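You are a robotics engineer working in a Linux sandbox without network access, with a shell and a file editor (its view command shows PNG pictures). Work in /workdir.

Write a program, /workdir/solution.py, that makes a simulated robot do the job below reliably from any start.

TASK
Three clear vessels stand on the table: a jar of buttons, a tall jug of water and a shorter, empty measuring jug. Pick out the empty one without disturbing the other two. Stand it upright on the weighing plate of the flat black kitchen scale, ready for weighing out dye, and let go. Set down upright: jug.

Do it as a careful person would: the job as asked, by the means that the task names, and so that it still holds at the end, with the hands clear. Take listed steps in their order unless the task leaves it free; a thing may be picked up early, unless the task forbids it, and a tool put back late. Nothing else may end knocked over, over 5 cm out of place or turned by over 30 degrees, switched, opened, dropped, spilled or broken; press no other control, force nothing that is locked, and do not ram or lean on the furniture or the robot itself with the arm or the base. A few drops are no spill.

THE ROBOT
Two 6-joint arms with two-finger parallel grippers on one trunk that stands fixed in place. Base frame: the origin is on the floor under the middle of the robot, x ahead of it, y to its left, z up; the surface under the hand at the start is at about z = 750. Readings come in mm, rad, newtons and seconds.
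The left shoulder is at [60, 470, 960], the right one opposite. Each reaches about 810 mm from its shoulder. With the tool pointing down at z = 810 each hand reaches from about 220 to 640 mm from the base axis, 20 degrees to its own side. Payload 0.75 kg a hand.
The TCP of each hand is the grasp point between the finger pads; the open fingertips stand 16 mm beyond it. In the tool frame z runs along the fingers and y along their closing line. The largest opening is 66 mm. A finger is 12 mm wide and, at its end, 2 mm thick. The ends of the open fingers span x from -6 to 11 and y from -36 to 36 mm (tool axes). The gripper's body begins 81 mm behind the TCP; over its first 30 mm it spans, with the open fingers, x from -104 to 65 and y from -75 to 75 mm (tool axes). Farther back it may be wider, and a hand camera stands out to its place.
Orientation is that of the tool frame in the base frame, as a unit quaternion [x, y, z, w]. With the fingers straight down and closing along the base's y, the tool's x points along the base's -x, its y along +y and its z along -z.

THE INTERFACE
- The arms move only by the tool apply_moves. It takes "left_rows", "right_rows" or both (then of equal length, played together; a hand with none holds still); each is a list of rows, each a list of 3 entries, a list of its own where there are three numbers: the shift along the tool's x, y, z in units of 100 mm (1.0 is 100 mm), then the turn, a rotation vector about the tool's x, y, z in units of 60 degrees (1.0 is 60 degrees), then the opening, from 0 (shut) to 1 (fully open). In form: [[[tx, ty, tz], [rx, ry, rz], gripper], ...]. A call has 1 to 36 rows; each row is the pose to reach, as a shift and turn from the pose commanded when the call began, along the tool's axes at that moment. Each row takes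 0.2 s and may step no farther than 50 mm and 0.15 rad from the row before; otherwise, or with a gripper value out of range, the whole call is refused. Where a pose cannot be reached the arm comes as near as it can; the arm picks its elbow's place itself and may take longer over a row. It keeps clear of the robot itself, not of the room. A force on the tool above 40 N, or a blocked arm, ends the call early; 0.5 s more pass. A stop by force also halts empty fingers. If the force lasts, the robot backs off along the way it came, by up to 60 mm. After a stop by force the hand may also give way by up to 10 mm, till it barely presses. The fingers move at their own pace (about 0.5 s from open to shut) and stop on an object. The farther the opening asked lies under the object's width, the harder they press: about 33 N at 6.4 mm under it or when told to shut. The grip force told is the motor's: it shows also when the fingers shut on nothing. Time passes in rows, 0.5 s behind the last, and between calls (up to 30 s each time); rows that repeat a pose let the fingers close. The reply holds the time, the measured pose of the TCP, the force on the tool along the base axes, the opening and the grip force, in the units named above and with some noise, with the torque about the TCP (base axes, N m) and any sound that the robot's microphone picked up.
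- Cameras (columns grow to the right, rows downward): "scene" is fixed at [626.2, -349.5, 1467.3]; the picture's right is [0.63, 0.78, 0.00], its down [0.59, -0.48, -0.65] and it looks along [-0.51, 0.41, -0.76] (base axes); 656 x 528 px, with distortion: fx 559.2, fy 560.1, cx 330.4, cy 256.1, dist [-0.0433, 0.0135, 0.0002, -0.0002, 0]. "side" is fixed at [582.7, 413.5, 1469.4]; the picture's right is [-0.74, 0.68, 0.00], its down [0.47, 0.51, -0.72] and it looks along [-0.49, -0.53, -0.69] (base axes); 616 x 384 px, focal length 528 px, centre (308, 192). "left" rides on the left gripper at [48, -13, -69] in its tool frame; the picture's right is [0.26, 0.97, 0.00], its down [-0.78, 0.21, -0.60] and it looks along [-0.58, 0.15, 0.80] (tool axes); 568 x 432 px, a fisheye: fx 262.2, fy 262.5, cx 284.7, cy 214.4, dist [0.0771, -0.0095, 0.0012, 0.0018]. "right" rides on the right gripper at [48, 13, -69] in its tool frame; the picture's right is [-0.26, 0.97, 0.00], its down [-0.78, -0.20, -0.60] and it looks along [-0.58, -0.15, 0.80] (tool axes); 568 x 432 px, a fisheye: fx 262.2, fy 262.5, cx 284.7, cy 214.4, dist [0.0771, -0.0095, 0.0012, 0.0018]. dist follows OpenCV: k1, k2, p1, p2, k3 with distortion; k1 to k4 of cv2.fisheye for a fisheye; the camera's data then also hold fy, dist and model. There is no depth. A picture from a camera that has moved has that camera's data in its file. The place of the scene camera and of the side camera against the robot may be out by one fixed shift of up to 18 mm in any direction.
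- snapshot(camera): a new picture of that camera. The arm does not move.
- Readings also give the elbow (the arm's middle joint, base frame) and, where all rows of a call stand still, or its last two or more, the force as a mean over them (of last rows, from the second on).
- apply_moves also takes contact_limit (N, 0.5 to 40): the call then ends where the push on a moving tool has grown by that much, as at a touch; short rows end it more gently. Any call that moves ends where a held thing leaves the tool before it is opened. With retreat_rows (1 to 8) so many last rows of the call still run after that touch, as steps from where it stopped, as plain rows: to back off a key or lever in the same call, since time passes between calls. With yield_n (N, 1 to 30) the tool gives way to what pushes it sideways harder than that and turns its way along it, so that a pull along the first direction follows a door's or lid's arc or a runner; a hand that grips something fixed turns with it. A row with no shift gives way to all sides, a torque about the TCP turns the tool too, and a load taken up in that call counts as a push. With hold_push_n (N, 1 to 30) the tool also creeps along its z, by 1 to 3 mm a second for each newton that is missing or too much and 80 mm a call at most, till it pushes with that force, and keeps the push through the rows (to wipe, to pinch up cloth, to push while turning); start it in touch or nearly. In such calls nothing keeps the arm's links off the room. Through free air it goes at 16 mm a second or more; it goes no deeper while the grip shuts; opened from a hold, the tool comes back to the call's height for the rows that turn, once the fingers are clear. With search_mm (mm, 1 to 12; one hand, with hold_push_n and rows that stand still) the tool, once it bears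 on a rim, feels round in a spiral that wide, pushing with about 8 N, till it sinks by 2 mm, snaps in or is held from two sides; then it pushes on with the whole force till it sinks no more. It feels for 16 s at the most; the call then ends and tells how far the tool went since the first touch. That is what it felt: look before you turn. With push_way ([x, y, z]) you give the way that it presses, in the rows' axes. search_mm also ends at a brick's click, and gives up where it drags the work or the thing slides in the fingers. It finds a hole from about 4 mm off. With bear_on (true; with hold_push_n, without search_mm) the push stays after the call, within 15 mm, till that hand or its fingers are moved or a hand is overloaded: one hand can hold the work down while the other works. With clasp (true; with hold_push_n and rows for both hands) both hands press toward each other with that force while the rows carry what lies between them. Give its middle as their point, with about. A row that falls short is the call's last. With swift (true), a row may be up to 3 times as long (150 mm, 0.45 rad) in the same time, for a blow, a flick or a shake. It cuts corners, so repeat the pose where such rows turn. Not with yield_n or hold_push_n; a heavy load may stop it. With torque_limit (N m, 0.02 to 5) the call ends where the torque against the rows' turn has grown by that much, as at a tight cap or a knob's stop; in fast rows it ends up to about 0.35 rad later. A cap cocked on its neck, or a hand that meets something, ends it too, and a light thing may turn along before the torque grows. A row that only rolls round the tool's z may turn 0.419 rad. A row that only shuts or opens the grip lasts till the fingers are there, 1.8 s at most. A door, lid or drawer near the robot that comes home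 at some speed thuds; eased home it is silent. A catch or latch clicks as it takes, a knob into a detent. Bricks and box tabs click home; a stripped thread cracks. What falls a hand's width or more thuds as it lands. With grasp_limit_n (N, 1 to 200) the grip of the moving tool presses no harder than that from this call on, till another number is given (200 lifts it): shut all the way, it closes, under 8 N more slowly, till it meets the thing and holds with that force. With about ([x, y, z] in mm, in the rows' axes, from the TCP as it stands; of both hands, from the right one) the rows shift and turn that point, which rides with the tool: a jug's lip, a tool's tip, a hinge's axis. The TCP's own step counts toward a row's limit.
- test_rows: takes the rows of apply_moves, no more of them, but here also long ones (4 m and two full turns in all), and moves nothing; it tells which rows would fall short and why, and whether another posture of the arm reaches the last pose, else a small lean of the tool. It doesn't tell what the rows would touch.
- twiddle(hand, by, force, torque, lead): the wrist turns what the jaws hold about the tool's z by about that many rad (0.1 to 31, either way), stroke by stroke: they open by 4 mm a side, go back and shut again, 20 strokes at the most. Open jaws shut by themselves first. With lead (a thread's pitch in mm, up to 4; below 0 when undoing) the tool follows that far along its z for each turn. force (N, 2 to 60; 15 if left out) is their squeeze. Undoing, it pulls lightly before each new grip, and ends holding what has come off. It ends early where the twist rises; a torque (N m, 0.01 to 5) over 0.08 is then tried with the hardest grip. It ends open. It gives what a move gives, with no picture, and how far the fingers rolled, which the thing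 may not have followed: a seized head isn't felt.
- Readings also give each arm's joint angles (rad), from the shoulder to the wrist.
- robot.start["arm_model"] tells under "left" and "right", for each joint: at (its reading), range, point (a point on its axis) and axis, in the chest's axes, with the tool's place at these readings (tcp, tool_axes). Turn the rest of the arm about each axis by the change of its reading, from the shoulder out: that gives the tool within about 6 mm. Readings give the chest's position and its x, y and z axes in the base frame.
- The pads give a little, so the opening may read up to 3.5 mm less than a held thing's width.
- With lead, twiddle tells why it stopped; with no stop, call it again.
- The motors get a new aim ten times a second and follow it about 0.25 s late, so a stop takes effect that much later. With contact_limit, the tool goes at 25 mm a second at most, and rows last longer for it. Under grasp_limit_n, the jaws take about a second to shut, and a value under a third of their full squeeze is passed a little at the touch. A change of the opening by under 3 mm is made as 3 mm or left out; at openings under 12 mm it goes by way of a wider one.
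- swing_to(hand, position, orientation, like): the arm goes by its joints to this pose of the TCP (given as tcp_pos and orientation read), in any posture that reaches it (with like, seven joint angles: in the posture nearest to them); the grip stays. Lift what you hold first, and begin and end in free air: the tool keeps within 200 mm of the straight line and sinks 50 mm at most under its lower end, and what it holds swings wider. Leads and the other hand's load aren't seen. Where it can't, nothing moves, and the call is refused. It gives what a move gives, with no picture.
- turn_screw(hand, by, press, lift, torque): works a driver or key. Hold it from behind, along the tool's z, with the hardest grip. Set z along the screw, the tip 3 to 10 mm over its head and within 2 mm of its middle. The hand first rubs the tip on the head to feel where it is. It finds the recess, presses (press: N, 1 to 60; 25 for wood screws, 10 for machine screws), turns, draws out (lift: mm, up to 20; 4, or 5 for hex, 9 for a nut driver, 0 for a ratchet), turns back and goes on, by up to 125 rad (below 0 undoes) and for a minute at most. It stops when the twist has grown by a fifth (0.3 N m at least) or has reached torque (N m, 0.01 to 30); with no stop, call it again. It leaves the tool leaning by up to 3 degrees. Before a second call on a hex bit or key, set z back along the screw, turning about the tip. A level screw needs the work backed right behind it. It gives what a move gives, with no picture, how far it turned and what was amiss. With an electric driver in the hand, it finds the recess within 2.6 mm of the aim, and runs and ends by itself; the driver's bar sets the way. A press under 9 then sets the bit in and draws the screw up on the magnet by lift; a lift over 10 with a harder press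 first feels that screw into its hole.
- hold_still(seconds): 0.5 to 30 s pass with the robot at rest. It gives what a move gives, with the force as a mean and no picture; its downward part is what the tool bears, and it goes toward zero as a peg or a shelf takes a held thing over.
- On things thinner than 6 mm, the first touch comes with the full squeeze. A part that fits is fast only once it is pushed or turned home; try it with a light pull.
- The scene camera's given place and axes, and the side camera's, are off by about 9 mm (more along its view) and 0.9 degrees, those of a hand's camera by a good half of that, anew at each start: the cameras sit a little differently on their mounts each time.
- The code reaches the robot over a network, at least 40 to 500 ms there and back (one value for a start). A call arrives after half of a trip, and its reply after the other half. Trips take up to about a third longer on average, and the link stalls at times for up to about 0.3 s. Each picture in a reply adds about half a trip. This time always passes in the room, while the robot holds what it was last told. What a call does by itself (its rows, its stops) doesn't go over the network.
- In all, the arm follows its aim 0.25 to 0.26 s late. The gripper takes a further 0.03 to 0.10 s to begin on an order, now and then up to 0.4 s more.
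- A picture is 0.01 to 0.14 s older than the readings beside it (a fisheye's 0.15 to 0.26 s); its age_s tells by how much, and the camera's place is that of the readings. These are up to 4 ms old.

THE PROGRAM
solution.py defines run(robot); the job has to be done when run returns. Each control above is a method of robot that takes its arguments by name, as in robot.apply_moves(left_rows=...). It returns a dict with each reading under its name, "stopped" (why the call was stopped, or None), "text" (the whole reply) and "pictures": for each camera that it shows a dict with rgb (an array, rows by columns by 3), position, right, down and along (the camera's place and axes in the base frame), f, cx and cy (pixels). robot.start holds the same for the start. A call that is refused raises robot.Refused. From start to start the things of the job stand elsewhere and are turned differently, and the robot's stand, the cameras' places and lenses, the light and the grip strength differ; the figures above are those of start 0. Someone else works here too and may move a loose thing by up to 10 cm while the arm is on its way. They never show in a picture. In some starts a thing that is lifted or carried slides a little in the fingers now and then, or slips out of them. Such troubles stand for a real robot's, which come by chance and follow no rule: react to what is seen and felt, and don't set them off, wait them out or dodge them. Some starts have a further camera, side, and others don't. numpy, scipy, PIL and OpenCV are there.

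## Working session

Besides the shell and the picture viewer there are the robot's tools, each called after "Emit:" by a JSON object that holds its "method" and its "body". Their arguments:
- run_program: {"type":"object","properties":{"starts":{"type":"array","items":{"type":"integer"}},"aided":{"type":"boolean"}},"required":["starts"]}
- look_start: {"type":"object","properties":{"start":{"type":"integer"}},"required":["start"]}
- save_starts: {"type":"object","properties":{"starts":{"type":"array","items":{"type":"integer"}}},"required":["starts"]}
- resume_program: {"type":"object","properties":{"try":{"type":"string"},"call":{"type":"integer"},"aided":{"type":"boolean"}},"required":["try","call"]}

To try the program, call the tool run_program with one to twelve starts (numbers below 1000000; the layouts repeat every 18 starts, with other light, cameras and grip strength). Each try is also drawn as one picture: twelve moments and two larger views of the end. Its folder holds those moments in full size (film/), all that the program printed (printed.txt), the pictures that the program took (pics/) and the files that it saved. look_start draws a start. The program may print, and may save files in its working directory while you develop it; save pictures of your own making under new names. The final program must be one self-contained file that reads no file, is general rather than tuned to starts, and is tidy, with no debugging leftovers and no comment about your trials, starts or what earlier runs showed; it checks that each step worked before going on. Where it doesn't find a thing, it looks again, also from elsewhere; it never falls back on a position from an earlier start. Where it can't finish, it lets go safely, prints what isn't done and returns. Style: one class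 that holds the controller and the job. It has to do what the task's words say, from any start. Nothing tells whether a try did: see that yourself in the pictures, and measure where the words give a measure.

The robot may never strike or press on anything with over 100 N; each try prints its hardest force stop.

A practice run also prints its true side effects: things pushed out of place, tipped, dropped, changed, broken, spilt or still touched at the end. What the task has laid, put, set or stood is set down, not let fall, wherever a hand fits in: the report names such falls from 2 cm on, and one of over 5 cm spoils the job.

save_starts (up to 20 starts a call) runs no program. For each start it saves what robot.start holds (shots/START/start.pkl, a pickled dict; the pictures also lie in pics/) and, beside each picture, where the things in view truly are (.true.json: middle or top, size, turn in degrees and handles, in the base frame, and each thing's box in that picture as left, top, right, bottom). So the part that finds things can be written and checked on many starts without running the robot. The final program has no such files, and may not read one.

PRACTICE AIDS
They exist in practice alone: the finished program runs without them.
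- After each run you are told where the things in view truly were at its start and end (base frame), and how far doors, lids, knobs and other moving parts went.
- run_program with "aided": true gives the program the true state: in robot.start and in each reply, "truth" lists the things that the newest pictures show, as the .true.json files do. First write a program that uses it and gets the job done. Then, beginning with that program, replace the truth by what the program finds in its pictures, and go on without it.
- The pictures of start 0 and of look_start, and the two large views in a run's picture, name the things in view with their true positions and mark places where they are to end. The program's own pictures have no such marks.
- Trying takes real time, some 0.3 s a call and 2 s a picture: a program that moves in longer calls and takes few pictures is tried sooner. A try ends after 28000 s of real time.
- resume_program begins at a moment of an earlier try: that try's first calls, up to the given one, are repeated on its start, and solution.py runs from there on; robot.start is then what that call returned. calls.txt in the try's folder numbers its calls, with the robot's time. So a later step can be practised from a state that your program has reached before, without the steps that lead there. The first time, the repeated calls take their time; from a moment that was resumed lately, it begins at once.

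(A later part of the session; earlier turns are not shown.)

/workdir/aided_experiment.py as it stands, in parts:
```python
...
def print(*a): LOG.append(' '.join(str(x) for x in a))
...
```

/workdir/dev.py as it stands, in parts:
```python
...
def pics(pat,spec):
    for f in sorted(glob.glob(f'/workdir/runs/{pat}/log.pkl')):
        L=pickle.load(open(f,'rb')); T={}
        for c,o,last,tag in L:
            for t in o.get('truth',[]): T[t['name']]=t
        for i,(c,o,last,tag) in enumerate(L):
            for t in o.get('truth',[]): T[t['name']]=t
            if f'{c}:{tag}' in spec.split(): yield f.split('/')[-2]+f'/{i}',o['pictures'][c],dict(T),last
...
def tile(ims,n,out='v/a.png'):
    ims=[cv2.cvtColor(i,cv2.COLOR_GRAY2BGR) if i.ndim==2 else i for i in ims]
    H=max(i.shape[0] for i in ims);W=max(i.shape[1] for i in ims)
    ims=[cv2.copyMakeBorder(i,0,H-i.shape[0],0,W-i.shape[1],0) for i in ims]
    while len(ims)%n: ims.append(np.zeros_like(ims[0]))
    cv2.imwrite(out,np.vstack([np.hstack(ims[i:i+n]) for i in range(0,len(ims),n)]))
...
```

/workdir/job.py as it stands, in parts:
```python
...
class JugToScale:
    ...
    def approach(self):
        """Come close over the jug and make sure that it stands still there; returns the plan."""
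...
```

```bash
cd /workdir && cat part_job.py
```

```text
# -------------------------------------------------------------------------------------------------
# The left hand carries the jug by its wall, one finger inside and one outside, halfway between
# handle and spout.  Its fingers point along a heading, tilted forward from straight down.
# -------------------------------------------------------------------------------------------------
SHOULDER = np.array([60.0, 470.0, 960.0])
WRIST_BACK = 200.0  # from the TCP to the wrist's middle
EASY_REACH = 555.0  # from shoulder to wrist; farther out the arm sags and feels false forces
GRIP_DEPTH, GRIP_RADIUS, WALL_LEAN = 20.0, 57.5, 4.0
HOVER = 35.0  # of the jug's foot over the plate, while it is lined up
MARGIN = 25.0  # the gap that a plan tries to keep to everything

# Balls (x, y, z, radius) in the tool's axes that enclose the hand.
HAND_BODY = [(0, 52, -100, 28), (0, -52, -100, 28), (0, 0, -105, 38), (48, -13, -75, 20),
             (-78, 0, -105, 32), (0, 0, -150, 40), (0, 0, -WRIST_BACK, 48)]
OPEN_HAND, SHUT_HAND = (
    np.array(HAND_BODY + [(0, side * (gap + y), z, radius) for side in (-1, 1)
                          for y, z, radius in ((1, 8, 8), (12, -35, 16), (22, -72, 22))], float)
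    for gap in (33, 2))


def tool_turn(heading, tilt, lean=0.0):
    """The tool's orientation(s); lean rolls it about the heading."""
    angles = np.stack(np.broadcast_arrays(heading, lean, 180.0 - tilt), axis=-1)
    return Rotation.from_euler("ZXY", angles, degrees=True)


def pinch_pose(foot, heading, tilt):
    """The TCP and the tool's orientation for pinching the wall of a jug with its foot here."""
    ahead = 3 + 10 * np.tan(np.radians(tilt))
    return (foot + (JUG_HEIGHT - GRIP_DEPTH) * UP + GRIP_RADIUS * bearing(heading - 90)
            + ahead * bearing(heading), tool_turn(heading, tilt, WALL_LEAN))


def drawn_back(position, turn):
    """The pose from which open fingers slide down over the rim to this one."""
    return position + 25 * UP - turn.apply(45 * UP), turn


def peering_pose(foot, heading):
    """The pose just above a jug from which the hand's camera looks into it."""
    return (foot + (JUG_HEIGHT + 40) * UP + 25 * bearing(heading) + 20 * bearing(heading - 90),
            tool_turn(heading, 5))


def balls_at(hand, positions, turns):
    """Middles and radii of a hand's balls over one or more poses."""
    middles = hand[:, :3] @ turns.as_matrix().swapaxes(-1, -2) + positions[..., None, :]
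    return middles.reshape(-1, 3), np.resize(hand[:, 3], middles.size // 3)


def gap_between(balls, posts):
    """The least distance from balls to upright cylinders given as (x, y, top, radius)."""
    middles, radii = balls
    beside = np.linalg.norm(middles[:, None, :2] - posts[:, :2], axis=2) - posts[:, 3]
    above = middles[:, None, 2] - posts[:, 2]
    outside = np.hypot(np.maximum(beside, 0), np.maximum(above, 0))
    return (outside + np.minimum(np.maximum(beside, above), 0) - radii[:, None]).min()


def post(pose, height, radius, out=0.0):
    """An upright cylinder at a thing's axis or that far out toward its handle."""
    return [*(pose[:3] + out * bearing(pose[5]) + height * UP), radius]


def route(start, jar, goal, radius, lift):
    """Places for the jug's foot, low round the side of the jar that is away from the robot."""
    first, last = azimuth(start - jar), azimuth(goal - jar)
    angles = np.linspace(first, last, int(abs(first - last) / 25) + 2)[1:-1]
    feet = np.vstack([start, jar + radius * bearing(angles), goal + HOVER * UP])
    feet[:-1, 2] = TABLE_Z + lift
    return feet


def headings_along(feet, heading, tilt):
    """Headings that turn, step by step, to those that spare the arm's reach the most."""
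    aside = np.degrees(np.arctan2(GRIP_RADIUS, WRIST_BACK * np.sin(np.radians(tilt))))
    headings = [heading]
    for foot in feet[1:]:
        best = azimuth(foot - SHOULDER) - aside
        headings.append(np.clip(best, headings[-1] - 22, headings[-1] + 22))
    return np.array(headings)


def plan_carry(things, plate, shunned):
    """The grasp and the route that best keep clear of the other vessels and within reach.

    Headings near those in shunned count as poor.  Returns None if every way would touch something.
    """
    jug, jar, pitcher = things["jug"], things["jar"], things["pitcher"]
    others = np.array([post(jar, JAR_HEIGHT, JAR_RADIUS), post(pitcher, PITCHER_HEIGHT, 63),
                       post(pitcher, PITCHER_HEIGHT, 22, 90)])
    handle = np.array([post(jug, JUG_HEIGHT, 16, 85)])
    best = SimpleNamespace(cost=np.inf, gap=-np.inf)
    for heading, tilt in product(np.arange(-135.0, 31, 5), np.arange(15.0, 51, 5)):
        off_middle = abs(abs(wrap(heading - 90 - jug[5])) - 90)
        if off_middle > 35:
            continue
        pinch = pinch_pose(jug[:3], heading, tilt)
        gaps = [gap_between(balls_at(OPEN_HAND, *pose), others)
                for pose in (pinch, drawn_back(*pinch), peering_pose(jug[:3], heading))]
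        gaps.append(gap_between(balls_at(OPEN_HAND, *pinch), handle) + 10)
        fixed = (0.05 * off_middle ** 2 + 0.01 * (heading + 60) ** 2 + 0.02 * tilt ** 2
                 + sum(200 for h in shunned if abs(h - heading) < 15))
        for radius, lift in product((150, 160, 170), (55, 70, 85)):
            feet = route(jug[:3], jar[:3], plate, radius, lift)
            headings = headings_along(feet, heading, tilt)
            path = np.column_stack([feet, headings])
            path = np.vstack([(path[1:] + path[:-1]) / 2, path[1:], [*plate, headings[-1]]])
            poses = pinch_pose(path[:, :3], path[:, 3], tilt)
            grips = path[:, :3] + 85 * bearing(path[:, 3] + jug[5] - heading)
            carried = [gap_between(balls_at(SHUT_HAND, *poses), others),
                       gap_between((grips, np.full(len(grips), 16)), others) + 10]
            reach = np.linalg.norm(poses[0] - poses[1].apply(WRIST_BACK * UP) - SHOULDER, axis=1)
            cost = (fixed + sum(max(MARGIN - gap, 0) ** 2 for gap in gaps + carried)
                    + 0.4 * max(reach.max() - EASY_REACH, 0) ** 2 + lift + 0.5 * radius)
            if cost < best.cost:
                best = SimpleNamespace(cost=cost, gap=min(gaps + carried), tilt=tilt, feet=feet,
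                                       headings=headings, reach=reach.max())
    return best if best.gap > 0 else None


class Setback(Exception):
    """A step did not work out; the job starts over from looking."""


class JugToScale:
    """Finds the empty measuring jug and stands it on the kitchen scale's weighing plate."""

    ATTEMPTS = 7
    TABLE = np.array([150.0, -400.0]), np.array([620.0, 650.0])  # corners of the searched part
    # Places (x, y, z, heading, tilt) to look down from: two for the left hand, one for the right.
    LOOKOUTS = [[(300, 390, 1150, 0, 0), (290, 210, 1150, 0, 0), (290, -100, 1150, 0, 0)],
                [(370, 160, 1130, -20, 0), (340, 440, 1130, 20, 5), (330, -160, 1130, 20, 5)],
                [(240, 330, 1120, 15, 5), (400, 120, 1110, -45, 5), (240, -120, 1120, -15, 5)]]

    def __init__(self, robot):
        self.robot = robot
        self.readings = robot.start
        self.fixed_cameras = [c for c in ("scene", "side") if c in robot.start["pictures"]]
        self.opening = {"left": 1.0, "right": 1.0}
        self.empty_width = 0.0
        self.things = {}
        self.shunned = []

    # ---- moving ---------------------------------------------------------------------------------

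    def pose(self, hand="left"):
        return (np.array(self.readings[f"{hand}_tcp_pos"]),
                Rotation.from_quat(self.readings[f"{hand}_orientation"]))

    def move(self, position, turn, hand="left", step=25.0, **limits):
        """Go by what separates the measured pose from this one; False if the move was stopped."""
        here, facing = self.pose(hand)
        shift, swing = facing.inv().apply(position - here), (facing.inv() * turn).as_rotvec()
        count = int(min(max(np.linalg.norm(shift) / step, np.linalg.norm(swing) / 0.1), 33)) + 1
        rows = [[(part * shift / 100).tolist(), (part * swing * 3 / np.pi).tolist(), self.opening[hand]]
                for part in [*np.linspace(0, 1, count + 1)[1:], 1.0]]
        self.readings = self.robot.apply_moves(**{f"{hand}_rows": rows}, **limits)
        return not self.readings["stopped"]

    def reach(self, position, turn, hand="left", within=8.0, step=25.0):
        """Move, and make up for what the soft joints leave over; False if the pose isn't reached."""
        for _ in range(3):
            self.move(position, turn, hand, step)
            here, facing = self.pose(hand)
            if np.linalg.norm(here - position) < within and (facing.inv() * turn).magnitude() < 0.07:
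                return True
        return False

    def rise_to(self, z):
        here, facing = self.pose()
        if here[2] < z:
            self.reach(np.r_[here[:2], z], facing, within=12, step=15)

        self.opening["left"] = opening
        self.readings = self.robot.apply_moves(left_rows=[[[0, 0, 0], [0, 0, 0], opening]] * 3)

    def holding(self):
        return self.opening["left"] == 0 and self.readings["left_width"] > self.empty_width + 0.8

    # ---- looking --------------------------------------------------------------------------------

    def view(self, camera):
        picture = self.robot.snapshot(camera=camera)["pictures"][camera]
        return make_view(picture, camera not in self.fixed_cameras)

    def view_from(self, hand, x, y, z, heading, tilt):
        self.reach(np.array([x, y, z], float), tool_turn(heading, tilt), hand, within=25)
        return self.view(hand)

    def plate(self):
        """The middle of the weighing plate."""
        return placed(self.things["scale"], np.array([PLATE_OFFSET, 0, SCALE_HEIGHT]))

    def survey(self):
        """Find the scale and the three vessels, from further places as long as one is missing."""
        views = []
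        for *left, right in self.LOOKOUTS:
            views += [self.view_from("left", *place) for place in left]
            views.append(self.view("right") if self.things else self.view_from("right", *right))
            views += [self.view(camera) for camera in self.fixed_cameras]
            found = {}
            for name in ("scale", "jug", "jar", "pitcher"):
                taken = [group[0].pose for other, group in found.items() if group and other != "scale"]
                found[name] = find(views, name, *self.TABLE, taken=taken)
            if all(found.values()):
                self.things = fit_together(found, dict.fromkeys(found, STANDING))
                return
        raise Setback("not seen standing: " + ", ".join(n for n in found if not found[n]))

    def watch_scale(self):
        """Set the right hand's camera where it sees the plate from the side."""
        self.reach(self.plate() + [55, -150, 290], tool_turn(115, 22), "right", within=20)

    def jug_under_hand(self):
        """Where the jug is in the left hand's own reckoning, or None if it is not close below."""
        jug, view = self.things["jug"], self.view("left")
        found = find([view], "jug", jug[:2] - 45, jug[:2] + 45, jug[2])
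        if not found:
            return None
        seen, tcp = found[0], self.pose()[0]
        true_tcp = view.position + placed(seen.fix, tcp - view.position)
        return seen.pose + [*(tcp - true_tcp)[:2], 0, 0, 0, 0]

    def jug_over_plate(self, foot, spread):
        """The way from the jug's foot, thought to be here, to the plate's middle; None if unseen."""
        views = [self.view(camera) for camera in ("right", *self.fixed_cameras)]
        scale = self.things["scale"]
        found = {"scale": find(views, "scale", scale[:2] - 130, scale[:2] + 130),
                 "jug on black": find(views, "jug on black", foot[:2] - 60, foot[:2] + 60, foot[2],
                                      spread=spread)}
        if not all(found.values()):
            return None
        poses = fit_together(found, {"scale": STANDING, "jug on black": spread})
        self.things["scale"] = poses["scale"]
        return self.plate() - poses["jug on black"][:3]

    # ---- the job --------------------------------------------------------------------------------

    def approach(self):
        """Come close over the jug and make sure that it stands still there; returns the plan."""
        jug = self.things["jug"]
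        plan = plan_carry(self.things, self.plate(), self.shunned)
        if plan is None:
            raise Setback("the jug can't be taken without touching another vessel")
        position, turn = peering_pose(jug[:3], plan.headings[0])
        self.move(position + 120 * UP, turn)
        self.reach(position, turn, within=12)
        first, second = self.jug_under_hand(), self.jug_under_hand()
        if first is None or second is None or apart(first, second) > 6 or apart(second, jug) > 28:
            raise Setback("the jug is no longer where it stood")
        self.things["jug"] = np.r_[second[:2], jug[2:]]
        return plan

    def pinch(self, plan):
        """Slide the open fingers down over the rim and shut them on the wall."""
        position, turn = pinch_pose(self.things["jug"][:3], plan.headings[0], plan.tilt)
        self.shunned.append(plan.headings[0])
        if not self.reach(*drawn_back(position, turn)):
            raise Setback("the hand did not get over the rim")
        self.move(position, turn, step=8, contact_limit=15)
        if np.linalg.norm(self.pose()[0] - position) > 14 or not self.reach(position, turn, within=6):
            raise Setback("the fingers did not get down over the rim")
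        self.set_grip(0.0)
        if not self.holding():
            raise Setback("the fingers shut on nothing")
        self.shunned.pop()

    def carry(self, plan):
        for foot, heading in zip(plan.feet, plan.headings):
            arrived = self.reach(*pinch_pose(foot, heading, plan.tilt), within=14, step=15)
            if not self.holding():
                raise Setback("the jug slipped out of the fingers")
            if not arrived:
                raise Setback("the arm could not follow the route")

    def centre(self, plan):
        """Hold the jug just over the plate's middle, by what the cameras show."""
        foot = self.plate() + HOVER * UP
        for _ in range(4):
            self.reach(*pinch_pose(foot, plan.headings[-1], plan.tilt), within=7, step=10)
            if not self.holding():
                raise Setback("the jug slipped out of the fingers")
            way = self.jug_over_plate(self.plate() + HOVER * UP, HELD)
            if way is None or np.hypot(*way[:2]) < 6:
                return
            late = pinch_pose(foot, plan.headings[-1], plan.tilt)[0] - self.pose()[0]
            foot[:2] += way[:2] - late[:2]

    def set_down(self, z):
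        """Lower the jug till it stands on a surface at this height."""
        touch = z + JUG_HEIGHT - GRIP_DEPTH
        for _ in range(4):
            here, facing = self.pose()
            free = self.move(np.r_[here[:2], min(here[2], touch) - 18], facing, step=4, contact_limit=6)
            if not free and self.pose()[0][2] < touch + 8:
                return

    def withdraw(self):
        """Open the fingers and take the hand up and away from whatever it is at."""
        self.set_grip(1.0)
        here, facing = self.pose()
        if here[2] < TABLE_Z + PITCHER_HEIGHT:
            self.rise_to(here[2] + 22)
            self.reach(self.pose()[0] - facing.apply(45 * UP), facing, within=12, step=12)
            self.rise_to(TABLE_Z + PITCHER_HEIGHT + 50)

    def stands_on_plate(self):
        plate = self.plate()
        self.reach(plate + [-40, 130, 330], tool_turn(-75, 10), within=25)
        self.view("left")
        way = self.jug_over_plate(plate, STANDING)
        return way is not None and np.abs(way[:2]).max() < 22

    def attempt(self):
        self.survey()
        self.watch_scale()
        plan = self.approach()
        self.pinch(plan)
        self.carry(plan)
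        self.centre(plan)
        self.set_down(self.plate()[2])
        self.withdraw()
        if not self.stands_on_plate():
            print("unsure")

    def run(self):
        self.set_grip(0.0)
        self.empty_width = self.readings["left_width"]
        self.set_grip(1.0)
        for _ in range(self.ATTEMPTS):
            try:
                self.attempt()
                print("Done: the empty jug stands on the weighing plate.")
                return
            except Setback as setback:
                print(f"Setback: {setback}.")
                if self.holding():
                    self.set_down(TABLE_Z)
                self.withdraw()
        print("Not done: the empty jug is not standing on the weighing plate.")


def run(robot):
    JugToScale(robot).run()
```

```bash
cd /workdir && cat part_dev.py dev.py; ls runs runs/005_start15
```

```text
# ======== development logging only ========
import pickle, builtins, sys, time as _time
np.set_printoptions(suppress=True, linewidth=220, precision=1)
LOG, PICS, TRUTH, SHORT = [], [], {}, []
def print(*a):
    LOG.append('## ' + ' '.join(str(x) for x in a)); SHORT.append(LOG[-1][3:60])
def _stage():
    f = sys._getframe(2); names = []
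    while f:
        if f.f_code.co_name not in ('run', 'attempt', '_w', 'view', 'move', '<listcomp>') and isinstance(f.f_locals.get('self'), JugToScale): names.append(f.f_code.co_name)
        f = f.f_back
    return '.'.join(names[::-1])
def _jug():
    t = TRUTH.get('dye jug')
    if not t: return ''
    return f"JUG {np.array(t['centre']) - 14.5 * bearing(t['yaw']) - 72 * UP} y{t['yaw']:.0f} t{t['tilt']}"
class _Spy:
    def __init__(s, r): s.r = r; s.start = r.start; s.last = r.start; s.up(r.start)
    def up(s, o):
        for t in o.get('truth', []): TRUTH[t['name']] = t
    def __getattr__(s, n): return getattr(s.r, n)
    def snapshot(s, camera):
        o = s.r.snapshot(camera=camera); s.up(o); PICS.append((camera, o, s.last, _stage())); LOG.append(f'   pic {len(PICS)-1} {camera} {_jug()}'); return o
    def apply_moves(s, **k):
        h = 'left' if 'left_rows' in k else 'right'; rows = k[h + '_rows']
        p0 = np.array(s.last[h + '_tcp_pos']); R0 = Rotation.from_quat(s.last[h + '_orientation'])
        want = p0 + R0.apply(np.array(rows[-1][0]) * 100); Rw = R0 * Rotation.from_rotvec(np.array(rows[-1][1]) * np.pi / 3)
        o = s.r.apply_moves(**k); s.up(o); s.last = o
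        extra = [l for l in o['text'].split('\n') if not l.startswith(('left_', 'right_', 'time', 'chest', 'left joints', 'right joints'))]
        er = (Rotation.from_quat(o[h + '_orientation']) * Rw.inv()).as_rotvec(degrees=True)
        LOG.append(f"{o['time']:.1f} {h[0]} {_stage()} n{len(rows)} {want.round()} e{np.array(o[h+'_tcp_pos'])-want} r{er} F{np.round(o[h+'_wrist_force'])} w{o[h+'_width']} g{o[h+'_grasp_force']} q{np.round(o[h+'_joint angles'],1)[[1,3,4,5,6]]} {_jug()} {o['stopped'] or ' '.join(extra)}")
        return o
def _watch(name, show, owner=None):
    f = getattr(owner, name) if owner else globals()[name]
    def _w(*a, **k):
        t = _time.process_time(); r = f(*a, **k); LOG.append(f'   {name} [{_time.process_time()-t:.1f}s] {show(r, a)}'); return r
    setattr(owner, name, _w) if owner else globals().__setitem__(name, _w)
_watch('find', lambda r, a: a[1] + ' ' + ' | '.join(f'v{[id(v) for v in a[0]].index(id(s.view))} {s.score:.2f} {s.pose[[0,1,5]].round()}' for s in r))
_watch('fit_together', lambda r, a: ' '.join(f'{k} {v}' for k, v in r.items()))
_watch('plan_carry', lambda r, a: r and f'tilt {r.tilt} h {r.headings.round()} gap {r.gap:.0f} reach {r.reach:.0f} lift {r.feet[0,2]-750} rad {apart(r.feet[len(r.feet)//2], a[0]["jar"]):.0f} cost {r.cost:.0f}')
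_watch('jug_under_hand', lambda r, a: r, JugToScale)
_watch('jug_over_plate', lambda r, a: r, JugToScale)
def run(robot):
    try: JugToScale(_Spy(robot)).run()
    finally:
        LOG.append('TRUE ' + _jug() + ' pan ' + str(TRUTH.get('kitchen scale pan', {}).get('top')))
        pickle.dump(PICS, open('log.pkl', 'wb')); open('log.txt', 'w').write('\n'.join(LOG) + '\n'); builtins.print(' / '.join(SHORT))
import pickle,json,glob,cv2,numpy as np
from scipy.spatial.transform import Rotation as Rot
from scipy.optimize import least_squares
def Rm(p):
    M=np.array([p['right'],p['down'],p['along']],float).T
    u,_,v=np.linalg.svd(M); return u@v
def proj(p,X,R=None,C=None):
    R=Rm(p) if R is None else R; C=np.array(p['position']) if C is None else C
    q=(np.asarray(X,float)-C)@R
    if p.get('model')=='fisheye':
        r=np.hypot(q[...,0],q[...,1])+1e-9; th=np.arctan2(r,q[...,2]); k=p['dist']; t2=th*th
        d=th*(1+t2*(k[0]+t2*(k[1]+t2*(k[2]+t2*k[3]))))/r; x=q[...,0]*d; y=q[...,1]*d
    else:
        x=q[...,0]/q[...,2]; y=q[...,1]/q[...,2]
        if 'dist' in p:
            k1,k2,p1,p2,k3=p['dist']; r2=x*x+y*y; g=1+r2*(k1+r2*(k2+r2*k3))
            x,y=x*g+2*p1*x*y+p2*(r2+2*x*x), y*g+p1*(r2+2*y*y)+2*p2*x*y
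    return np.stack([p['f']*x+p['cx'],p.get('fy',p['f'])*y+p['cy']],-1)
def corners(t):
    s=np.array(t['size'])/2
    a=np.linspace(0,2*np.pi,72,endpoint=False)
    if t['name'] in('lid','button jar'):
        return np.array([[50*np.cos(x)+t['centre'][0],50*np.sin(x)+t['centre'][1],z] for x in a for z in t['foot_top_z']])
    if t['name']=='kitchen scale':
        r=15
        c=np.array([[np.sign(np.cos(x+.01))*(s[0]-r)+r*np.cos(x),np.sign(np.sin(x+.01))*(s[1]-r)+r*np.sin(x),z] for x in a for z in(-6,9)])
        return Rot.from_euler('z',t['yaw'],degrees=True).apply(c)+t['centre']
    c=np.array([[a,b,d] for a in(-1,1) for b in(-1,1) for d in(-1,1)])*s
    return Rot.from_euler('z',t['yaw'],degrees=True).apply(c)+t['centre']
def truecam(p,things,verbose=False):
    H,W=p['rgb'].shape[:2]; X=[];U=[];B=[]
    for t in things:
        if 'box' not in t: continue
        b=t['box']
        if b[0]<=0 or b[1]<=0 or b[2]>=W-1 or b[3]>=H-1: continue
        if t['name']=='button' or 'key' in t['name'] or 'tare' in t['name']:
            X.append(t['centre']);U.append([(b[0]+b[2])/2,(b[1]+b[3])/2])
        elif t['name'] in('kitchen scale','lid') : B.append((corners(t),b,t['name']))
    R0=Rm(p);C0=np.array(p['position'])
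    def f(v):
        R=Rot.from_rotvec(v[:3],degrees=True).as_matrix()@R0;C=C0+v[3:]
        r=[v[:3]/8,v[3:]/20]
        if X: r.append((proj(p,X,R,C)-U).ravel())
        for c,b,n in B:
            u=proj(p,c,R,C); r.append(np.r_[u.min(0),u.max(0)]-b)
        return np.concatenate(r)
    s=least_squares(f,np.zeros(6),loss='soft_l1')
    if verbose: print(np.round(s.fun[6:],1),[b[2] for b in B])
    v=s.x
    return Rot.from_rotvec(v[:3],degrees=True).as_matrix()@R0,C0+v[3:],v,np.sqrt(np.mean(s.fun[6:]**2)) if len(s.fun)>6 else 99,len(s.fun)-6
def start(s):
    d=pickle.load(open(f'/workdir/shots/{s}/start.pkl','rb'))
    T={c:json.load(open(f'/workdir/shots/{s}/pics/000_{c}.true.json'))['things'] for c in d['pictures']}
    return d,T
def ortho(p,z,c,half,res=1.0,R=None,C=None,yaw=0):
    g=np.arange(-half,half+1e-6,res); a,b=np.meshgrid(g,g)
    co,si=np.cos(np.radians(yaw)),np.sin(np.radians(yaw))
    X=np.stack([c[0]+a*co+b*si,c[1]+a*si-b*co,np.full_like(a,z)],-1)
    u=proj(p,X,R,C).astype(np.float32)
    return cv2.remap(p['rgb'][:,:,::-1].copy(),u[...,0],u[...,1],cv2.INTER_CUBIC)
def pics(pat,spec):
    for f in sorted(glob.glob(f'/workdir/runs/{pat}/log.pkl')):
        L=pickle.load(open(f,'rb')); T={}
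        for c,o,last,tag in L:
            for t in o.get('truth',[]): T[t['name']]=t
        for i,(c,o,last,tag) in enumerate(L):
            for t in o.get('truth',[]): T[t['name']]=t
            if f'{c}:{tag}' in spec.split(): yield f.split('/')[-2]+f'/{i}',o['pictures'][c],dict(T),last
def u2(a): return np.array([np.cos(np.radians(a)),np.sin(np.radians(a)),0])
def jugtrue(T):
    t=T['dye jug']; return np.array(t['centre'])-14.5*u2(t['yaw'])-[0,0,72],t['yaw']
def tile(ims,n,out='v/a.png'):
    ims=[cv2.cvtColor(i,cv2.COLOR_GRAY2BGR) if i.ndim==2 else i for i in ims]
    H=max(i.shape[0] for i in ims);W=max(i.shape[1] for i in ims)
    ims=[cv2.copyMakeBorder(i,0,H-i.shape[0],0,W-i.shape[1],0) for i in ims]
    while len(ims)%n: ims.append(np.zeros_like(ims[0]))
    cv2.imwrite(out,np.vstack([np.hstack(ims[i:i+n]) for i in range(0,len(ims),n)]))
def truth_poses(T):
    P={}
    if 'dye jug' in T:
        j,yaw=jugtrue(T); P['jug']=np.r_[j,0,0,yaw]
    c=np.array(T['kitchen scale']['centre']); P['scale']=np.array([c[0],c[1],750,0,0,0.])
    P['jar']=np.array([c[0]+20,c[1]+180,750,0,0,0.]); P['pitcher']=np.array([c[0]+20,c[1]+560,750,0,0,0.])
    return P
def draw(V,seen,im=None,k=2,col=None):
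    if im is None: im=cv2.resize(seen.view.picture['rgb'][:,:,::-1],None,fx=k,fy=k,interpolation=cv2.INTER_CUBIC)
    seen=V.copy(seen); V.rate(seen); px=seen.pixels
    for q,c in zip(px,seen.clear):
        if abs(q).max()<3000: cv2.circle(im,(int(round((q[0]+.5)*k-.5)),int(round((q[1]+.5)*k-.5))),1,col or ((0,200,0) if c>0.3 else (255,0,0)),-1)
    return im
runs:
002_start0
003_start1
003_start7
004_start10
004_start11
004_start12
004_start2
004_start3
004_start4
004_start5
004_start6
004_start8
004_start9
005_start0
005_start15
005_start3

runs/005_start15:
calls.txt
film
film.png
log.pkl
log.txt
pics
printed.txt
solution.py
```

```bash
cd /workdir && cat runs/005_start0/log.txt | cut -c1-260
```

```text
1.6 l set_grip n3 [ 265.  120. 1092.] e[0.  0.1 0.2] r[0. 0. 0.] F[-2.  4. -3.] w0.0 g26.1 q[0.2 1.2 0.  1.7 1. ] JUG [295.5 172.8 750. ] y-177 t0 
3.7 l set_grip n3 [ 265.  120. 1093.] e[ 0.  -0.1  0.1] r[0. 0. 0.] F[-1.  3. -3.] w66.0 g0.1 q[0.2 1.2 0.  1.7 1. ] JUG [295.5 172.8 750. ] y-177 t0 
7.0 l survey.view_from.reach n13 [ 300.  390. 1150.] e[ 3.6  1.2 -3.4] r[-0.7  0.5  0.1] F[11. -5.  6.] w66.0 g0.1 q[-0.3  1.6  0.   1.9  0.3] JUG [295.5 172.8 750. ] y-177 t0 
   pic 0 left JUG [295.5 172.8 750. ] y-177 t0
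9.6 l survey.view_from.reach n9 [ 290.  210. 1150.] e[-6.4  1.9  1.8] r[ 0.1 -0.6 -0.3] F[ -8.  13. -14.] w66.0 g0.0 q[-0.   1.3 -0.   1.9  0.9] JUG [295.5 172.8 750. ] y-177 t0 
   pic 1 left JUG [295.5 172.8 750. ] y-177 t0
11.5 r survey.view_from.reach n5 [ 290. -100. 1150.] e[-2.4 -2.1  3.8] r[ 0.6 -0.2 -0.1] F[-14. -21. -19.] w66.0 g0.0 q[0.4 0.7 0.  2.  1. ] JUG [295.5 172.8 750. ] y-177 t0 
   pic 2 right JUG [295.5 172.8 750. ] y-177 t0
   pic 3 scene JUG [295.5 172.8 750. ] y-177 t0
   pic 4 side JUG [295.5 172.8 750. ] y-177 t0
   find [14.0s] scale v2 0.69 [ 302. -147.  359.] | v3 0.68 [ 309. -150.   -0.] | v4 0.52 [ 319. -148.   -1.] | v1 0.45 [ 309. -161.   -3.]
   find [6.5s] jug v1 0.81 [295. 166. 178.] | v0 0.52 [282. 173. 182.] | v4 0.46 [301. 188. 180.]
   find [1.6s] jar v4 0.91 [331.  52.   2.] | v1 0.90 [336.  29.  -1.] | v0 0.87 [317.  33.  -1.] | v2 0.68 [347.  68.  12.]
   find [5.6s] pitcher v3 0.68 [341. 426. 357.] | v0 0.61 [358. 425.  -1.] | v1 0.58 [363. 435.   2.]
   fit_together [0.1s] scale [ 323.3 -137.2  748.7    0.1   -0.1  359.5] jug [301.9 179.6 750.5  -0.1  -0.1 180.4] jar [344.   47.4 751.5  -0.   -0.   -1. ] pitcher [347.6 426.7 749.6  -0.2   0.2 356.8]
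45.2 r watch_scale.reach n22 [ 396. -287. 1057.] e[ 0.2  0.2 -0.6] r[-0.   0.2 -0.3] F[-12.  -3.  -5.] w66.0 g0.1 q[ 0.1  1.5  0.4  1.6 -1.7] JUG [295.5 172.8 750. ] y-177 t0 
   plan_carry [0.3s] tilt 35.0 h [-20. -42. -64. -65. -69. -74. -79. -85. -92.] gap 15 reach 563 lift 70.0 rad 160 cost 427
47.4 l approach n6 [ 319.  152. 1055.] e[1.1 2.5 4.7] r[-0.3 -0.2  0.6] F[ 2. -1.  8.] w66.0 g0.1 q[ 0.1  1.4 -0.   1.5  0.6] JUG [295.5 172.8 750. ] y-177 t0 
49.2 l approach.reach n6 [319. 152. 935.] e[ 1.6 -1.3  0.2] r[-0.2  0.  -0.1] F[ 3. -1.  6.] w66.0 g0.1 q[ 0.2  1.7 -0.   1.1  0.6] JUG [295.5 172.8 750. ] y-177 t0 
   pic 5 left JUG [295.5 172.8 750. ] y-177 t0
   find [1.0s] jug v0 0.54 [298. 171. 357.]
   jug_under_hand [1.0s] [298.1 172.  750.4   0.   -0.  356.7]
   pic 6 left JUG [295.5 172.8 750. ] y-177 t0
   find [1.0s] jug v0 0.56 [298. 171. 367.]
   jug_under_hand [1.0s] [298.2 172.  750.4   0.   -0.  367. ]
53.7 l pinch.reach n7 [263. 121. 937.] e[  0.3   0.4 -11.3] r[1.8 0.5 0.1] F[  5. -15.  -2.] w66.0 g0.0 q[ 0.1  2.1 -0.7  0.8  1.4] JUG [295.5 172.8 750. ] y-177 t0 
54.8 l pinch.reach n2 [263. 121. 937.] e[-0.1  0.9 -0.4] r[-0.  -0.1  0.2] F[  5. -16.  -1.] w66.0 g0.0 q[ 0.1  2.1 -0.7  0.8  1.4] JUG [295.5 172.8 750. ] y-177 t0 
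58.3 l pinch n10 [288. 115. 875.] e[-1.4 -4.6 12. ] r[-1.6 -0.5 -0.2] F[-1. -1.  6.] w66.0 g0.0 q[ 0.2  2.1 -0.9  0.7  1.5] JUG [295.5 172.8 750. ] y-177 t0 
59.3 l pinch.reach n2 [288. 115. 875.] e[ 0.1 -0.8  1.3] r[-0.1 -0.1 -0.4] F[ 1. -3.  7.] w66.0 g0.0 q[ 0.2  2.1 -0.9  0.7  1.5] JUG [295.5 172.8 750. ] y-177 t0 
61.0 l pinch.set_grip n3 [288. 114. 877.] e[ 0.2  0.4 -0.3] r[0. 0. 0.] F[-0. -2.  6.] w3.1 g32.4 q[ 0.2  2.1 -0.9  0.7  1.5] JUG [303.5 169.  752. ] y176 t3 
62.8 l carry.reach n6 [292. 122. 945.] e[ -2.6   5.3 -20.8] r[2.1 1.3 0. ] F[ -1.   0. -14.] w3.1 g32.9 q[ 0.1  2.  -0.7  0.8  1.3] JUG [302.5 184.  801. ] y176 t3 
64.1 l carry.reach n3 [292. 122. 945.] e[1.1 0.2 0.5] r[0.2 0.  0.2] F[  1.   0. -12.] w3.1 g33.1 q[ 0.1  2.  -0.7  0.8  1.3] JUG [307.5 177.  820. ] y176 t2 
65.8 l carry.reach n5 [333. 157. 945.] e[ 1.  -3.4  4.1] r[-0.6 -0.1  0.4] F[  8. -14.  -2.] w3.1 g33.4 q[-0.   2.1 -0.4  0.5  0.5] JUG [369.1 197.9 823. ] y155 t3 
67.4 l carry.reach n5 [381. 149. 945.] e[-3.1  1.6  8.4] r[-1.3 -0.3 -0.4] F[-13.   9.  -2.] w2.9 g33.2 q[ 0.   2.   0.4  0.5 -0.8] JUG [429.5 175.1 826. ] y131 t6 
69.2 l carry.reach n6 [430. 102. 945.] e[2.6 2.  0.2] r[0.2 0.2 0.3] F[-13.  12.  -3.] w2.9 g33.1 q[ 0.3  1.7  0.3  0.6 -0.7] JUG [484.3 126.9 817. ] y130 t6 
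71.1 l carry.reach n6 [452.  41. 945.] e[ 1.1 -1.  -0.6] r[ 0.  -0.1 -0.1] F[-15.  15.  -4.] w2.9 g33.2 q[ 0.5  1.4  0.3  0.7 -0.6] JUG [506.5  58.3 817. ] y126 t7 
73.0 l carry.reach n6 [445. -24. 945.] e[-1.   0.6  0.6] r[ 0.4 -0.2  0.2] F[-17.  19.  -5.] w2.9 g33.0 q[ 0.6  1.2  0.3  0.8 -0.6] JUG [498.5  -8.4 819. ] y121 t6 
74.8 l carry.reach n6 [410. -79. 945.] e[ 0.5 -0.3 -1.2] r[-0.   0.1 -0.1] F[-16.  24.  -6.] w2.9 g33.6 q[ 0.7  1.   0.3  0.9 -0.6] JUG [466.4 -71.  817. ] y116 t7 
76.7 l carry.reach n6 [ 353. -114.  945.] e[-0.5  0.  -0.6] r[ 0.  -0.   0.2] F[-12.  19.  -3.] w2.9 g33.3 q[ 0.7  1.   0.2  0.9 -0.6] JUG [ 409.  -110.6  818. ] y110 t7 
78.7 l carry.reach n7 [ 283. -146.  927.] e[ 3.1 -0.2  3.7] r[-0.1 -0.6 -0.2] F[ 2. -4.  5.] w2.6 g33.2 q[ 0.8  1.   0.3  0.8 -0.6] JUG [ 344.3 -150.1  805. ] y103 t7 
79.8 l centre.reach n2 [ 283. -146.  927.] e[-0.9 -0.5 -0.4] r[-0.1  0.1  0. ] F[ 3. -6.  5.] w2.6 g32.5 q[ 0.8  1.   0.3  0.8 -0.6] JUG [ 339.3 -150.1  800. ] y103 t7 
   pic 7 right JUG [ 339.3 -150.1  800. ] y103 t7
   pic 8 scene JUG [ 339.3 -150.1  800. ] y103 t7
   pic 9 side JUG [ 339.3 -150.1  800. ] y103 t7
   find [4.6s] scale v0 0.67 [ 326. -165.  359.] | v1 0.53 [ 312. -145.   -1.] | v2 0.42 [ 318. -146.   -1.]
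   find [3.4s] jug on black v1 0.64 [ 349. -155.  461.] | v2 0.53 [ 333. -130.  459.]
   fit_together [0.1s] scale [ 319.3 -158.1  750.2    0.    -0.1  359.5] jug on black [ 342.2 -174.7  802.3   -7.1   -0.   460.4]
   jug_over_plate [8.1s] [ -4.9  16.4 -34.1]
89.7 l centre.reach n3 [ 278. -130.  927.] e[ -2.9   0.8 -29.3] r[ 2.4  1.  -0.1] F[ 12. -28.  -4.] w2.6 g33.0 q[ 0.7  1.1  0.3  0.8 -0.6] JUG [ 330.3 -130.1  771. ] y103 t4 
91.2 l centre.reach n4 [ 278. -130.  927.] e[-1.1  0.  -0.8] r[ 0.1  0.1 -0.1] F[  6. -18.  -6.] w2.6 g32.9 q[ 0.7  1.1  0.3  0.8 -0.6] JUG [ 333.3 -134.1  799. ] y103 t7 
   pic 10 right JUG [ 333.3 -134.1  799. ] y103 t7
   pic 11 scene JUG [ 333.3 -134.1  799. ] y103 t7
   pic 12 side JUG [ 333.3 -133.1  800. ] y103 t7
   find [4.6s] scale v0 0.67 [ 325. -164.  360.] | v1 0.52 [ 311. -147.   -1.] | v2 0.39 [ 319. -147.   -1.]
   find [3.3s] jug on black v1 0.63 [ 343. -138.  460.] | v2 0.51 [ 328. -115.  459.]
   fit_together [0.1s] scale [ 318.9 -158.4  750.2    0.    -0.   359.6] jug on black [ 336.8 -158.5  803.1   -7.2   -0.3  460.1]
   jug_over_plate [8.0s] [  0.1  -0.1 -34.9]
100.9 l set_down n14 [ 277. -130.  875.] e[ 0.6  0.3 53.1] r[-0.3 -0.1  0. ] F[ 1. -5.  0.] w2.6 g33.7 q[ 0.7  1.1  0.3  0.8 -0.6] JUG [ 333.3 -133.1  802. ] y103 t7 stopped in row 3 (left hand): the force on the tool changed by as much as was asked; the comma
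102.1 l set_down n15 [ 277. -129.  875.] e[-1.   1.  50.5] r[ 0.3  0.2 -0.1] F[-4.  8. -4.] w2.6 g33.2 q[ 0.7  1.1  0.3  0.8 -0.6] JUG [ 332.3 -132.1  799. ] y103 t7 stopped in row 3 (left hand): the force on the tool changed by as much as was asked; the comma
103.3 l set_down n14 [ 276. -128.  875.] e[ 0.1 -0.4 49.4] r[-0.2 -0.1  0.2] F[ 0. -1. -2.] w2.6 g32.4 q[ 0.7  1.1  0.3  0.8 -0.6] JUG [ 333.3 -133.1  798. ] y103 t7 stopped in row 3 (left hand): the force on the tool changed by as much as was asked; the comma
104.4 l set_down n14 [ 276. -129.  875.] e[-0.1  0.2 49.2] r[-0.   0.1 -0.1] F[-4. 10. -2.] w2.6 g32.4 q[ 0.7  1.1  0.3  0.8 -0.6] JUG [ 333.3 -133.1  798. ] y103 t7 stopped in row 2 (left hand): the force on the tool changed by as much as was asked; the comma
106.0 l withdraw.set_grip n3 [ 276. -129.  924.] e[1.3 0.4 0.5] r[ 0.3 -0.3  0. ] F[-5. 12. -2.] w66.0 g0.1 q[ 0.7  1.1  0.3  0.8 -0.6] JUG [ 333.3 -148.1  768. ] y103 t0 
107.3 l withdraw.rise_to.reach n3 [ 278. -128.  947.] e[ -1.1   0.8 -14.3] r[ 0.9  0.6 -0.1] F[-3.  7. -6.] w66.0 g0.0 q[ 0.7  1.1  0.3  0.8 -0.6] JUG [ 333.3 -148.1  768. ] y103 t0 
108.3 l withdraw.rise_to.reach n2 [ 278. -128.  947.] e[-0.4  0.5 -8.1] r[ 1.   0.2 -0.2] F[ -1.   3. -10.] w66.0 g0.1 q[ 0.7  1.1  0.3  0.8 -0.6] JUG [ 333.3 -148.1  768. ] y103 t0 
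110.0 l withdraw.reach n5 [ 275. -102.  976.] e[ 0.4 -5.3  8.2] r[-0.9 -0.2  0.2] F[  9. -24.   0.] w66.0 g0.1 q[ 0.5  1.2  0.3  0.9 -0.6] JUG [ 333.3 -148.1  768. ] y103 t0 
111.2 l withdraw.rise_to.reach n3 [ 276. -107. 1010.] e[-1.4  2.9 -5.8] r[ 0.7  0.4 -0.2] F[-0. -0. -9.] w66.0 g0.1 q[ 0.5  1.1  0.3  0.9 -0.6] JUG [ 333.3 -148.1  768. ] y103 t0 
113.3 l stands_on_plate.reach n7 [ 297.  -29. 1098.] e[-5.2 -4.5 12.5] r[-5.9 -2.  -2.4] F[-5. 10. -4.] w66.0 g0.0 q[ 0.7  0.3  0.1  1.9 -0.2] JUG [ 333.3 -148.1  768. ] y103 t0 left hand out of reach, approached as far as the arm can: row 6 (row 6: the arm is
114.2 l stands_on_plate.reach n3 [ 297.  -29. 1098.] e[-5.  -3.8 11.6] r[-5.4 -2.1 -2.2] F[-5.  8. -3.] w66.0 g0.0 q[ 0.8  0.2  0.1  1.9 -0.2] JUG [ 333.3 -148.1  768. ] y103 t0 left hand out of reach, approached as far as the arm can: row 1 (row 1: the arm is
115.1 l stands_on_plate.reach n3 [ 297.  -29. 1098.] e[-4.6 -3.8  9.9] r[-5.3 -1.9 -2. ] F[-0. -2.  3.] w66.0 g0.2 q[ 0.8  0.2  0.1  1.9 -0.2] JUG [ 333.3 -148.1  768. ] y103 t0 left hand out of reach, approached as far as the arm can: row 1 (row 1: the arm is
   pic 13 left JUG [ 333.3 -148.1  768. ] y103 t0
   pic 14 right JUG [ 333.3 -148.1  768. ] y103 t0
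   pic 15 scene JUG [ 333.3 -148.1  768. ] y103 t0
   pic 16 side JUG [ 333.3 -148.1  768. ] y103 t0
   find [4.5s] scale v0 0.66 [ 326. -165.  720.] | v1 0.52 [ 311. -148.   -0.] | v2 0.40 [ 319. -147.   -1.]
   find [3.3s] jug on black v1 0.62 [ 338. -159.  460.] | v0 0.60 [ 335. -171.  103.] | v2 0.53 [ 335. -135.  113.]
   fit_together [0.1s] scale [ 315.7 -154.2  749.1    0.    -0.2  720.3] jug on black [ 331.  -161.8  769.4   -0.     0.1  462.1]
   jug_over_plate [8.0s] [ 2.6  7.8 -2.2]
## Done: the empty jug stands on the weighing plate.
TRUE JUG [ 333.3 -148.1  768. ] y103 t0 pan [338.0, -140.0, 768.0]
```

```bash
cd /workdir && cat > t16.py <<'E'
from dev import *
import job as V
ims=[]
seen=set()
for n,p,T,last in pics('005_*','left:approach.jug_under_hand'):
    r=n.split('/')[0]
    k=sum(1 for s in seen if s[0]==r)
    if k>=3 : continue
    if k==1: seen.add((r,n)); continue
    seen.add((r,n))
    im=p['rgb'][:,:,::-1].copy(); cv2.putText(im,n,(5,15),0,.5,(0,0,255))
    ims.append(im)
tile(ims,3)
E
python t16.py
```

```text
(no output)
```

View /workdir/v/a.png

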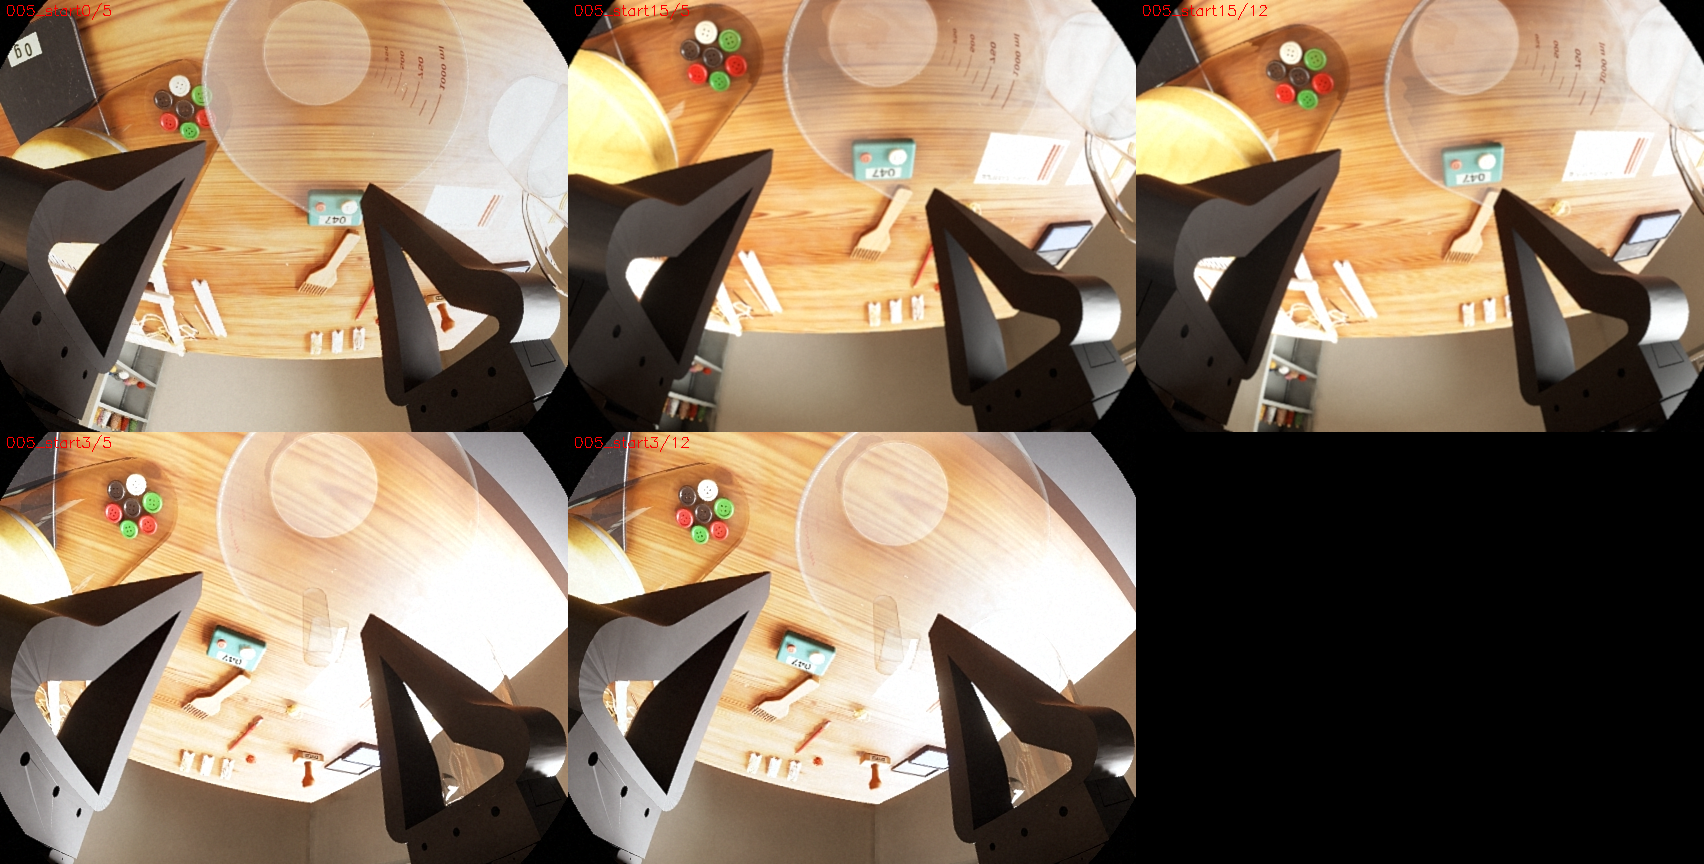

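```bash
cd /workdir && python - <<'E'
import pickle,glob
for f in sorted(glob.glob('runs/00[34]*/log.pkl'))[:4]:
    L=pickle.load(open(f,'rb')); print(f,[f'{c}:{t}' for c,o,l,t in L])
E
grep -h "stopped in" runs/005_start0/log.txt | head -1 | cut -c150-900; sed -n 1,200p aided_experiment.py | grep -n "snap\|look" ; cat t13.py
```

```text
runs/003_start1/log.pkl ['scene:survey', 'right:survey', 'left:survey', 'left:survey', 'left:high', 'left:pre', 'left:pre2', 'left:down', 'left:shut', 'left:lift', 'scene:lift', 'left:over', 'scene:over', 'right:over', 'right:touch', 'left:end', 'scene:end', 'right:end']
runs/003_start7/log.pkl ['scene:survey', 'right:survey', 'left:survey', 'left:survey', 'left:high', 'left:pre', 'left:pre2', 'left:down', 'left:shut', 'left:lift', 'scene:lift', 'left:over', 'scene:over', 'right:over', 'right:touch', 'left:end', 'scene:end', 'right:end']
runs/004_start10/log.pkl ['left:survey', 'scene:survey', 'right:survey', 'side:survey', 'left:top', 'left:high', 'left:pre', 'left:down', 'left:lift', 'left:over', 'scene:over', 'right:over', 'left:end', 'scene:end', 'right:end']
runs/004_start11/log.pkl ['left:survey', 'scene:survey', 'right:survey', 'side:survey', 'left:top', 'left:high', 'left:pre', 'left:down', 'left:lift', 'left:over', 'scene:over', 'right:over', 'left:end', 'scene:end', 'right:end']
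  802. ] y103 t7 stopped in row 3 (left hand): the force on the tool changed by as much as was asked; the commanded pose now lies on the row's line, as far along as the tool got
40:    def snap(s,c,tag=''):
41:        o=s.r.snapshot(camera=c); s.upd(o); s.log.append((c,o,s.last,tag)); return o
50:    x.go('left',[jar[0]-80,jar[1]+190,1150],frame(0,0)); x.snap('left','survey')
51:    x.snap('scene','survey'); x.snap('right','survey')
52:    if 'side' in robot.start['pictures']: x.snap('side','survey')
54:    x.go('left',[j[0]-10,j[1]-10,1070],frame(0,-10)); x.snap('left','top')
67:        x.go('left',p+[0,0,100]-z*70,R,1.0,tag='high'); x.snap('left','high')
68:        x.go('left',p+[0,0,25]-z*45,R,1.0,tag='pre'); x.snap('left','pre')
71:        e=p-x.pose('left')[0]; x.go('left',p+e,R,tag='fix'); x.snap('left','down')
73:        o=x.go('left',p+[0,0,55],R,step=10,tag='lift'); x.snap('left','lift')
75:            p1,R1=x.pose('left'); x.go('left',p1,R1,1.0); x.go('left',p1+[0,0,80],R1); x.snap('left','lost'); continue
83:        x.snap('left','over'); x.snap('scene','over'); x.snap('right','over')
85:            p1,R1=x.pose('left'); x.go('left',p1,R1,1.0); x.go('left',p1+[0,0,80],R1); x.snap('left','lost'); continue
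92:        x.go('left',[jar[0]-60,jar[1],1100],frame(-70,0),tag='home'); x.snap('left','end'); x.snap('scene','end'); x.snap('right','end')
from dev import *
import part_vision as V,time,sys,re
from multiprocessing import Pool
cv2.setNumThreads(1)
def job(a):
    (dzs,cnt,cell),(n,spec,p,T)=a
    v=V.make_view(p,p.get('model')=='fisheye'); P=truth_poses(T); out=[]
    for dz in dzs:
      for c in V.search(v,'jug',(150,-50),(550,500),cnt,[P['jar']],750+dz,cell):
        c[2]=750
        s=V.track(v,'jug',c,np.array([0,0,-dz,0,0,0.])); out.append((s.score,V.apart(s.pose,P['jug']),abs(V.wrap(s.pose[5]-P['jug'][5])),s.fix))
    g=max([o for o in out if o[1]<40 and o[2]<20],key=lambda o:o[0],default=(0,0,0,np.zeros(6)))
    return spec,g[0],max([s for s,e,y,f in out if e<40 and y>=20],default=0),max([s for s,e,y,f in out if e>70],default=0),n,g[3]
if __name__=='__main__':
    J=[(n,spec,p,T) for spec in ('left:survey','left:top','scene:survey') for n,p,T,last in pics('004_start*',spec)]
    for t in eval(sys.argv[1]):
        t0=time.time();R=Pool(2).map(job,[(t,j) for j in J]); o=f'{str(t):24s} {time.time()-t0:.0f}s'
        for k in('left','scene'):
            A=np.array([r[1:4] for r in R if r[0].startswith(k)])
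            o+=f' | {k} true '+' '.join(f'{x:.2f}' for x in np.percentile(A[:,0],[0,10,50]))+f' wins {(A[:,0]>A[:,1:].max(1)).sum()} wrongyaw {np.median(A[:,1]):.2f} false {A[:,2].max():.2f}'
        print(o,[r[4][9:] for r in R if r[1]<=max(r[2:4])],flush=True)
    print([(r[4][9:],round(r[5][2])) for r in R if r[0][0]=='l'])
```

```bash
cd /workdir && cat > t16.py <<'E'
from dev import *
ims=[]
for s in (4,6,9):
  for tag in ('top','high','pre','down','lift'):
    for n,p,T,last in pics(f'004_start{s}','left:'+tag):
        im=p['rgb'][:,:,::-1].copy(); cv2.putText(im,n+tag,(5,15),0,.6,(0,0,255),2)
        ims.append(cv2.resize(im,None,fx=.66,fy=.66,interpolation=cv2.INTER_AREA)); break
tile(ims,5)
E
python t16.py
```

```text
(no output)
```

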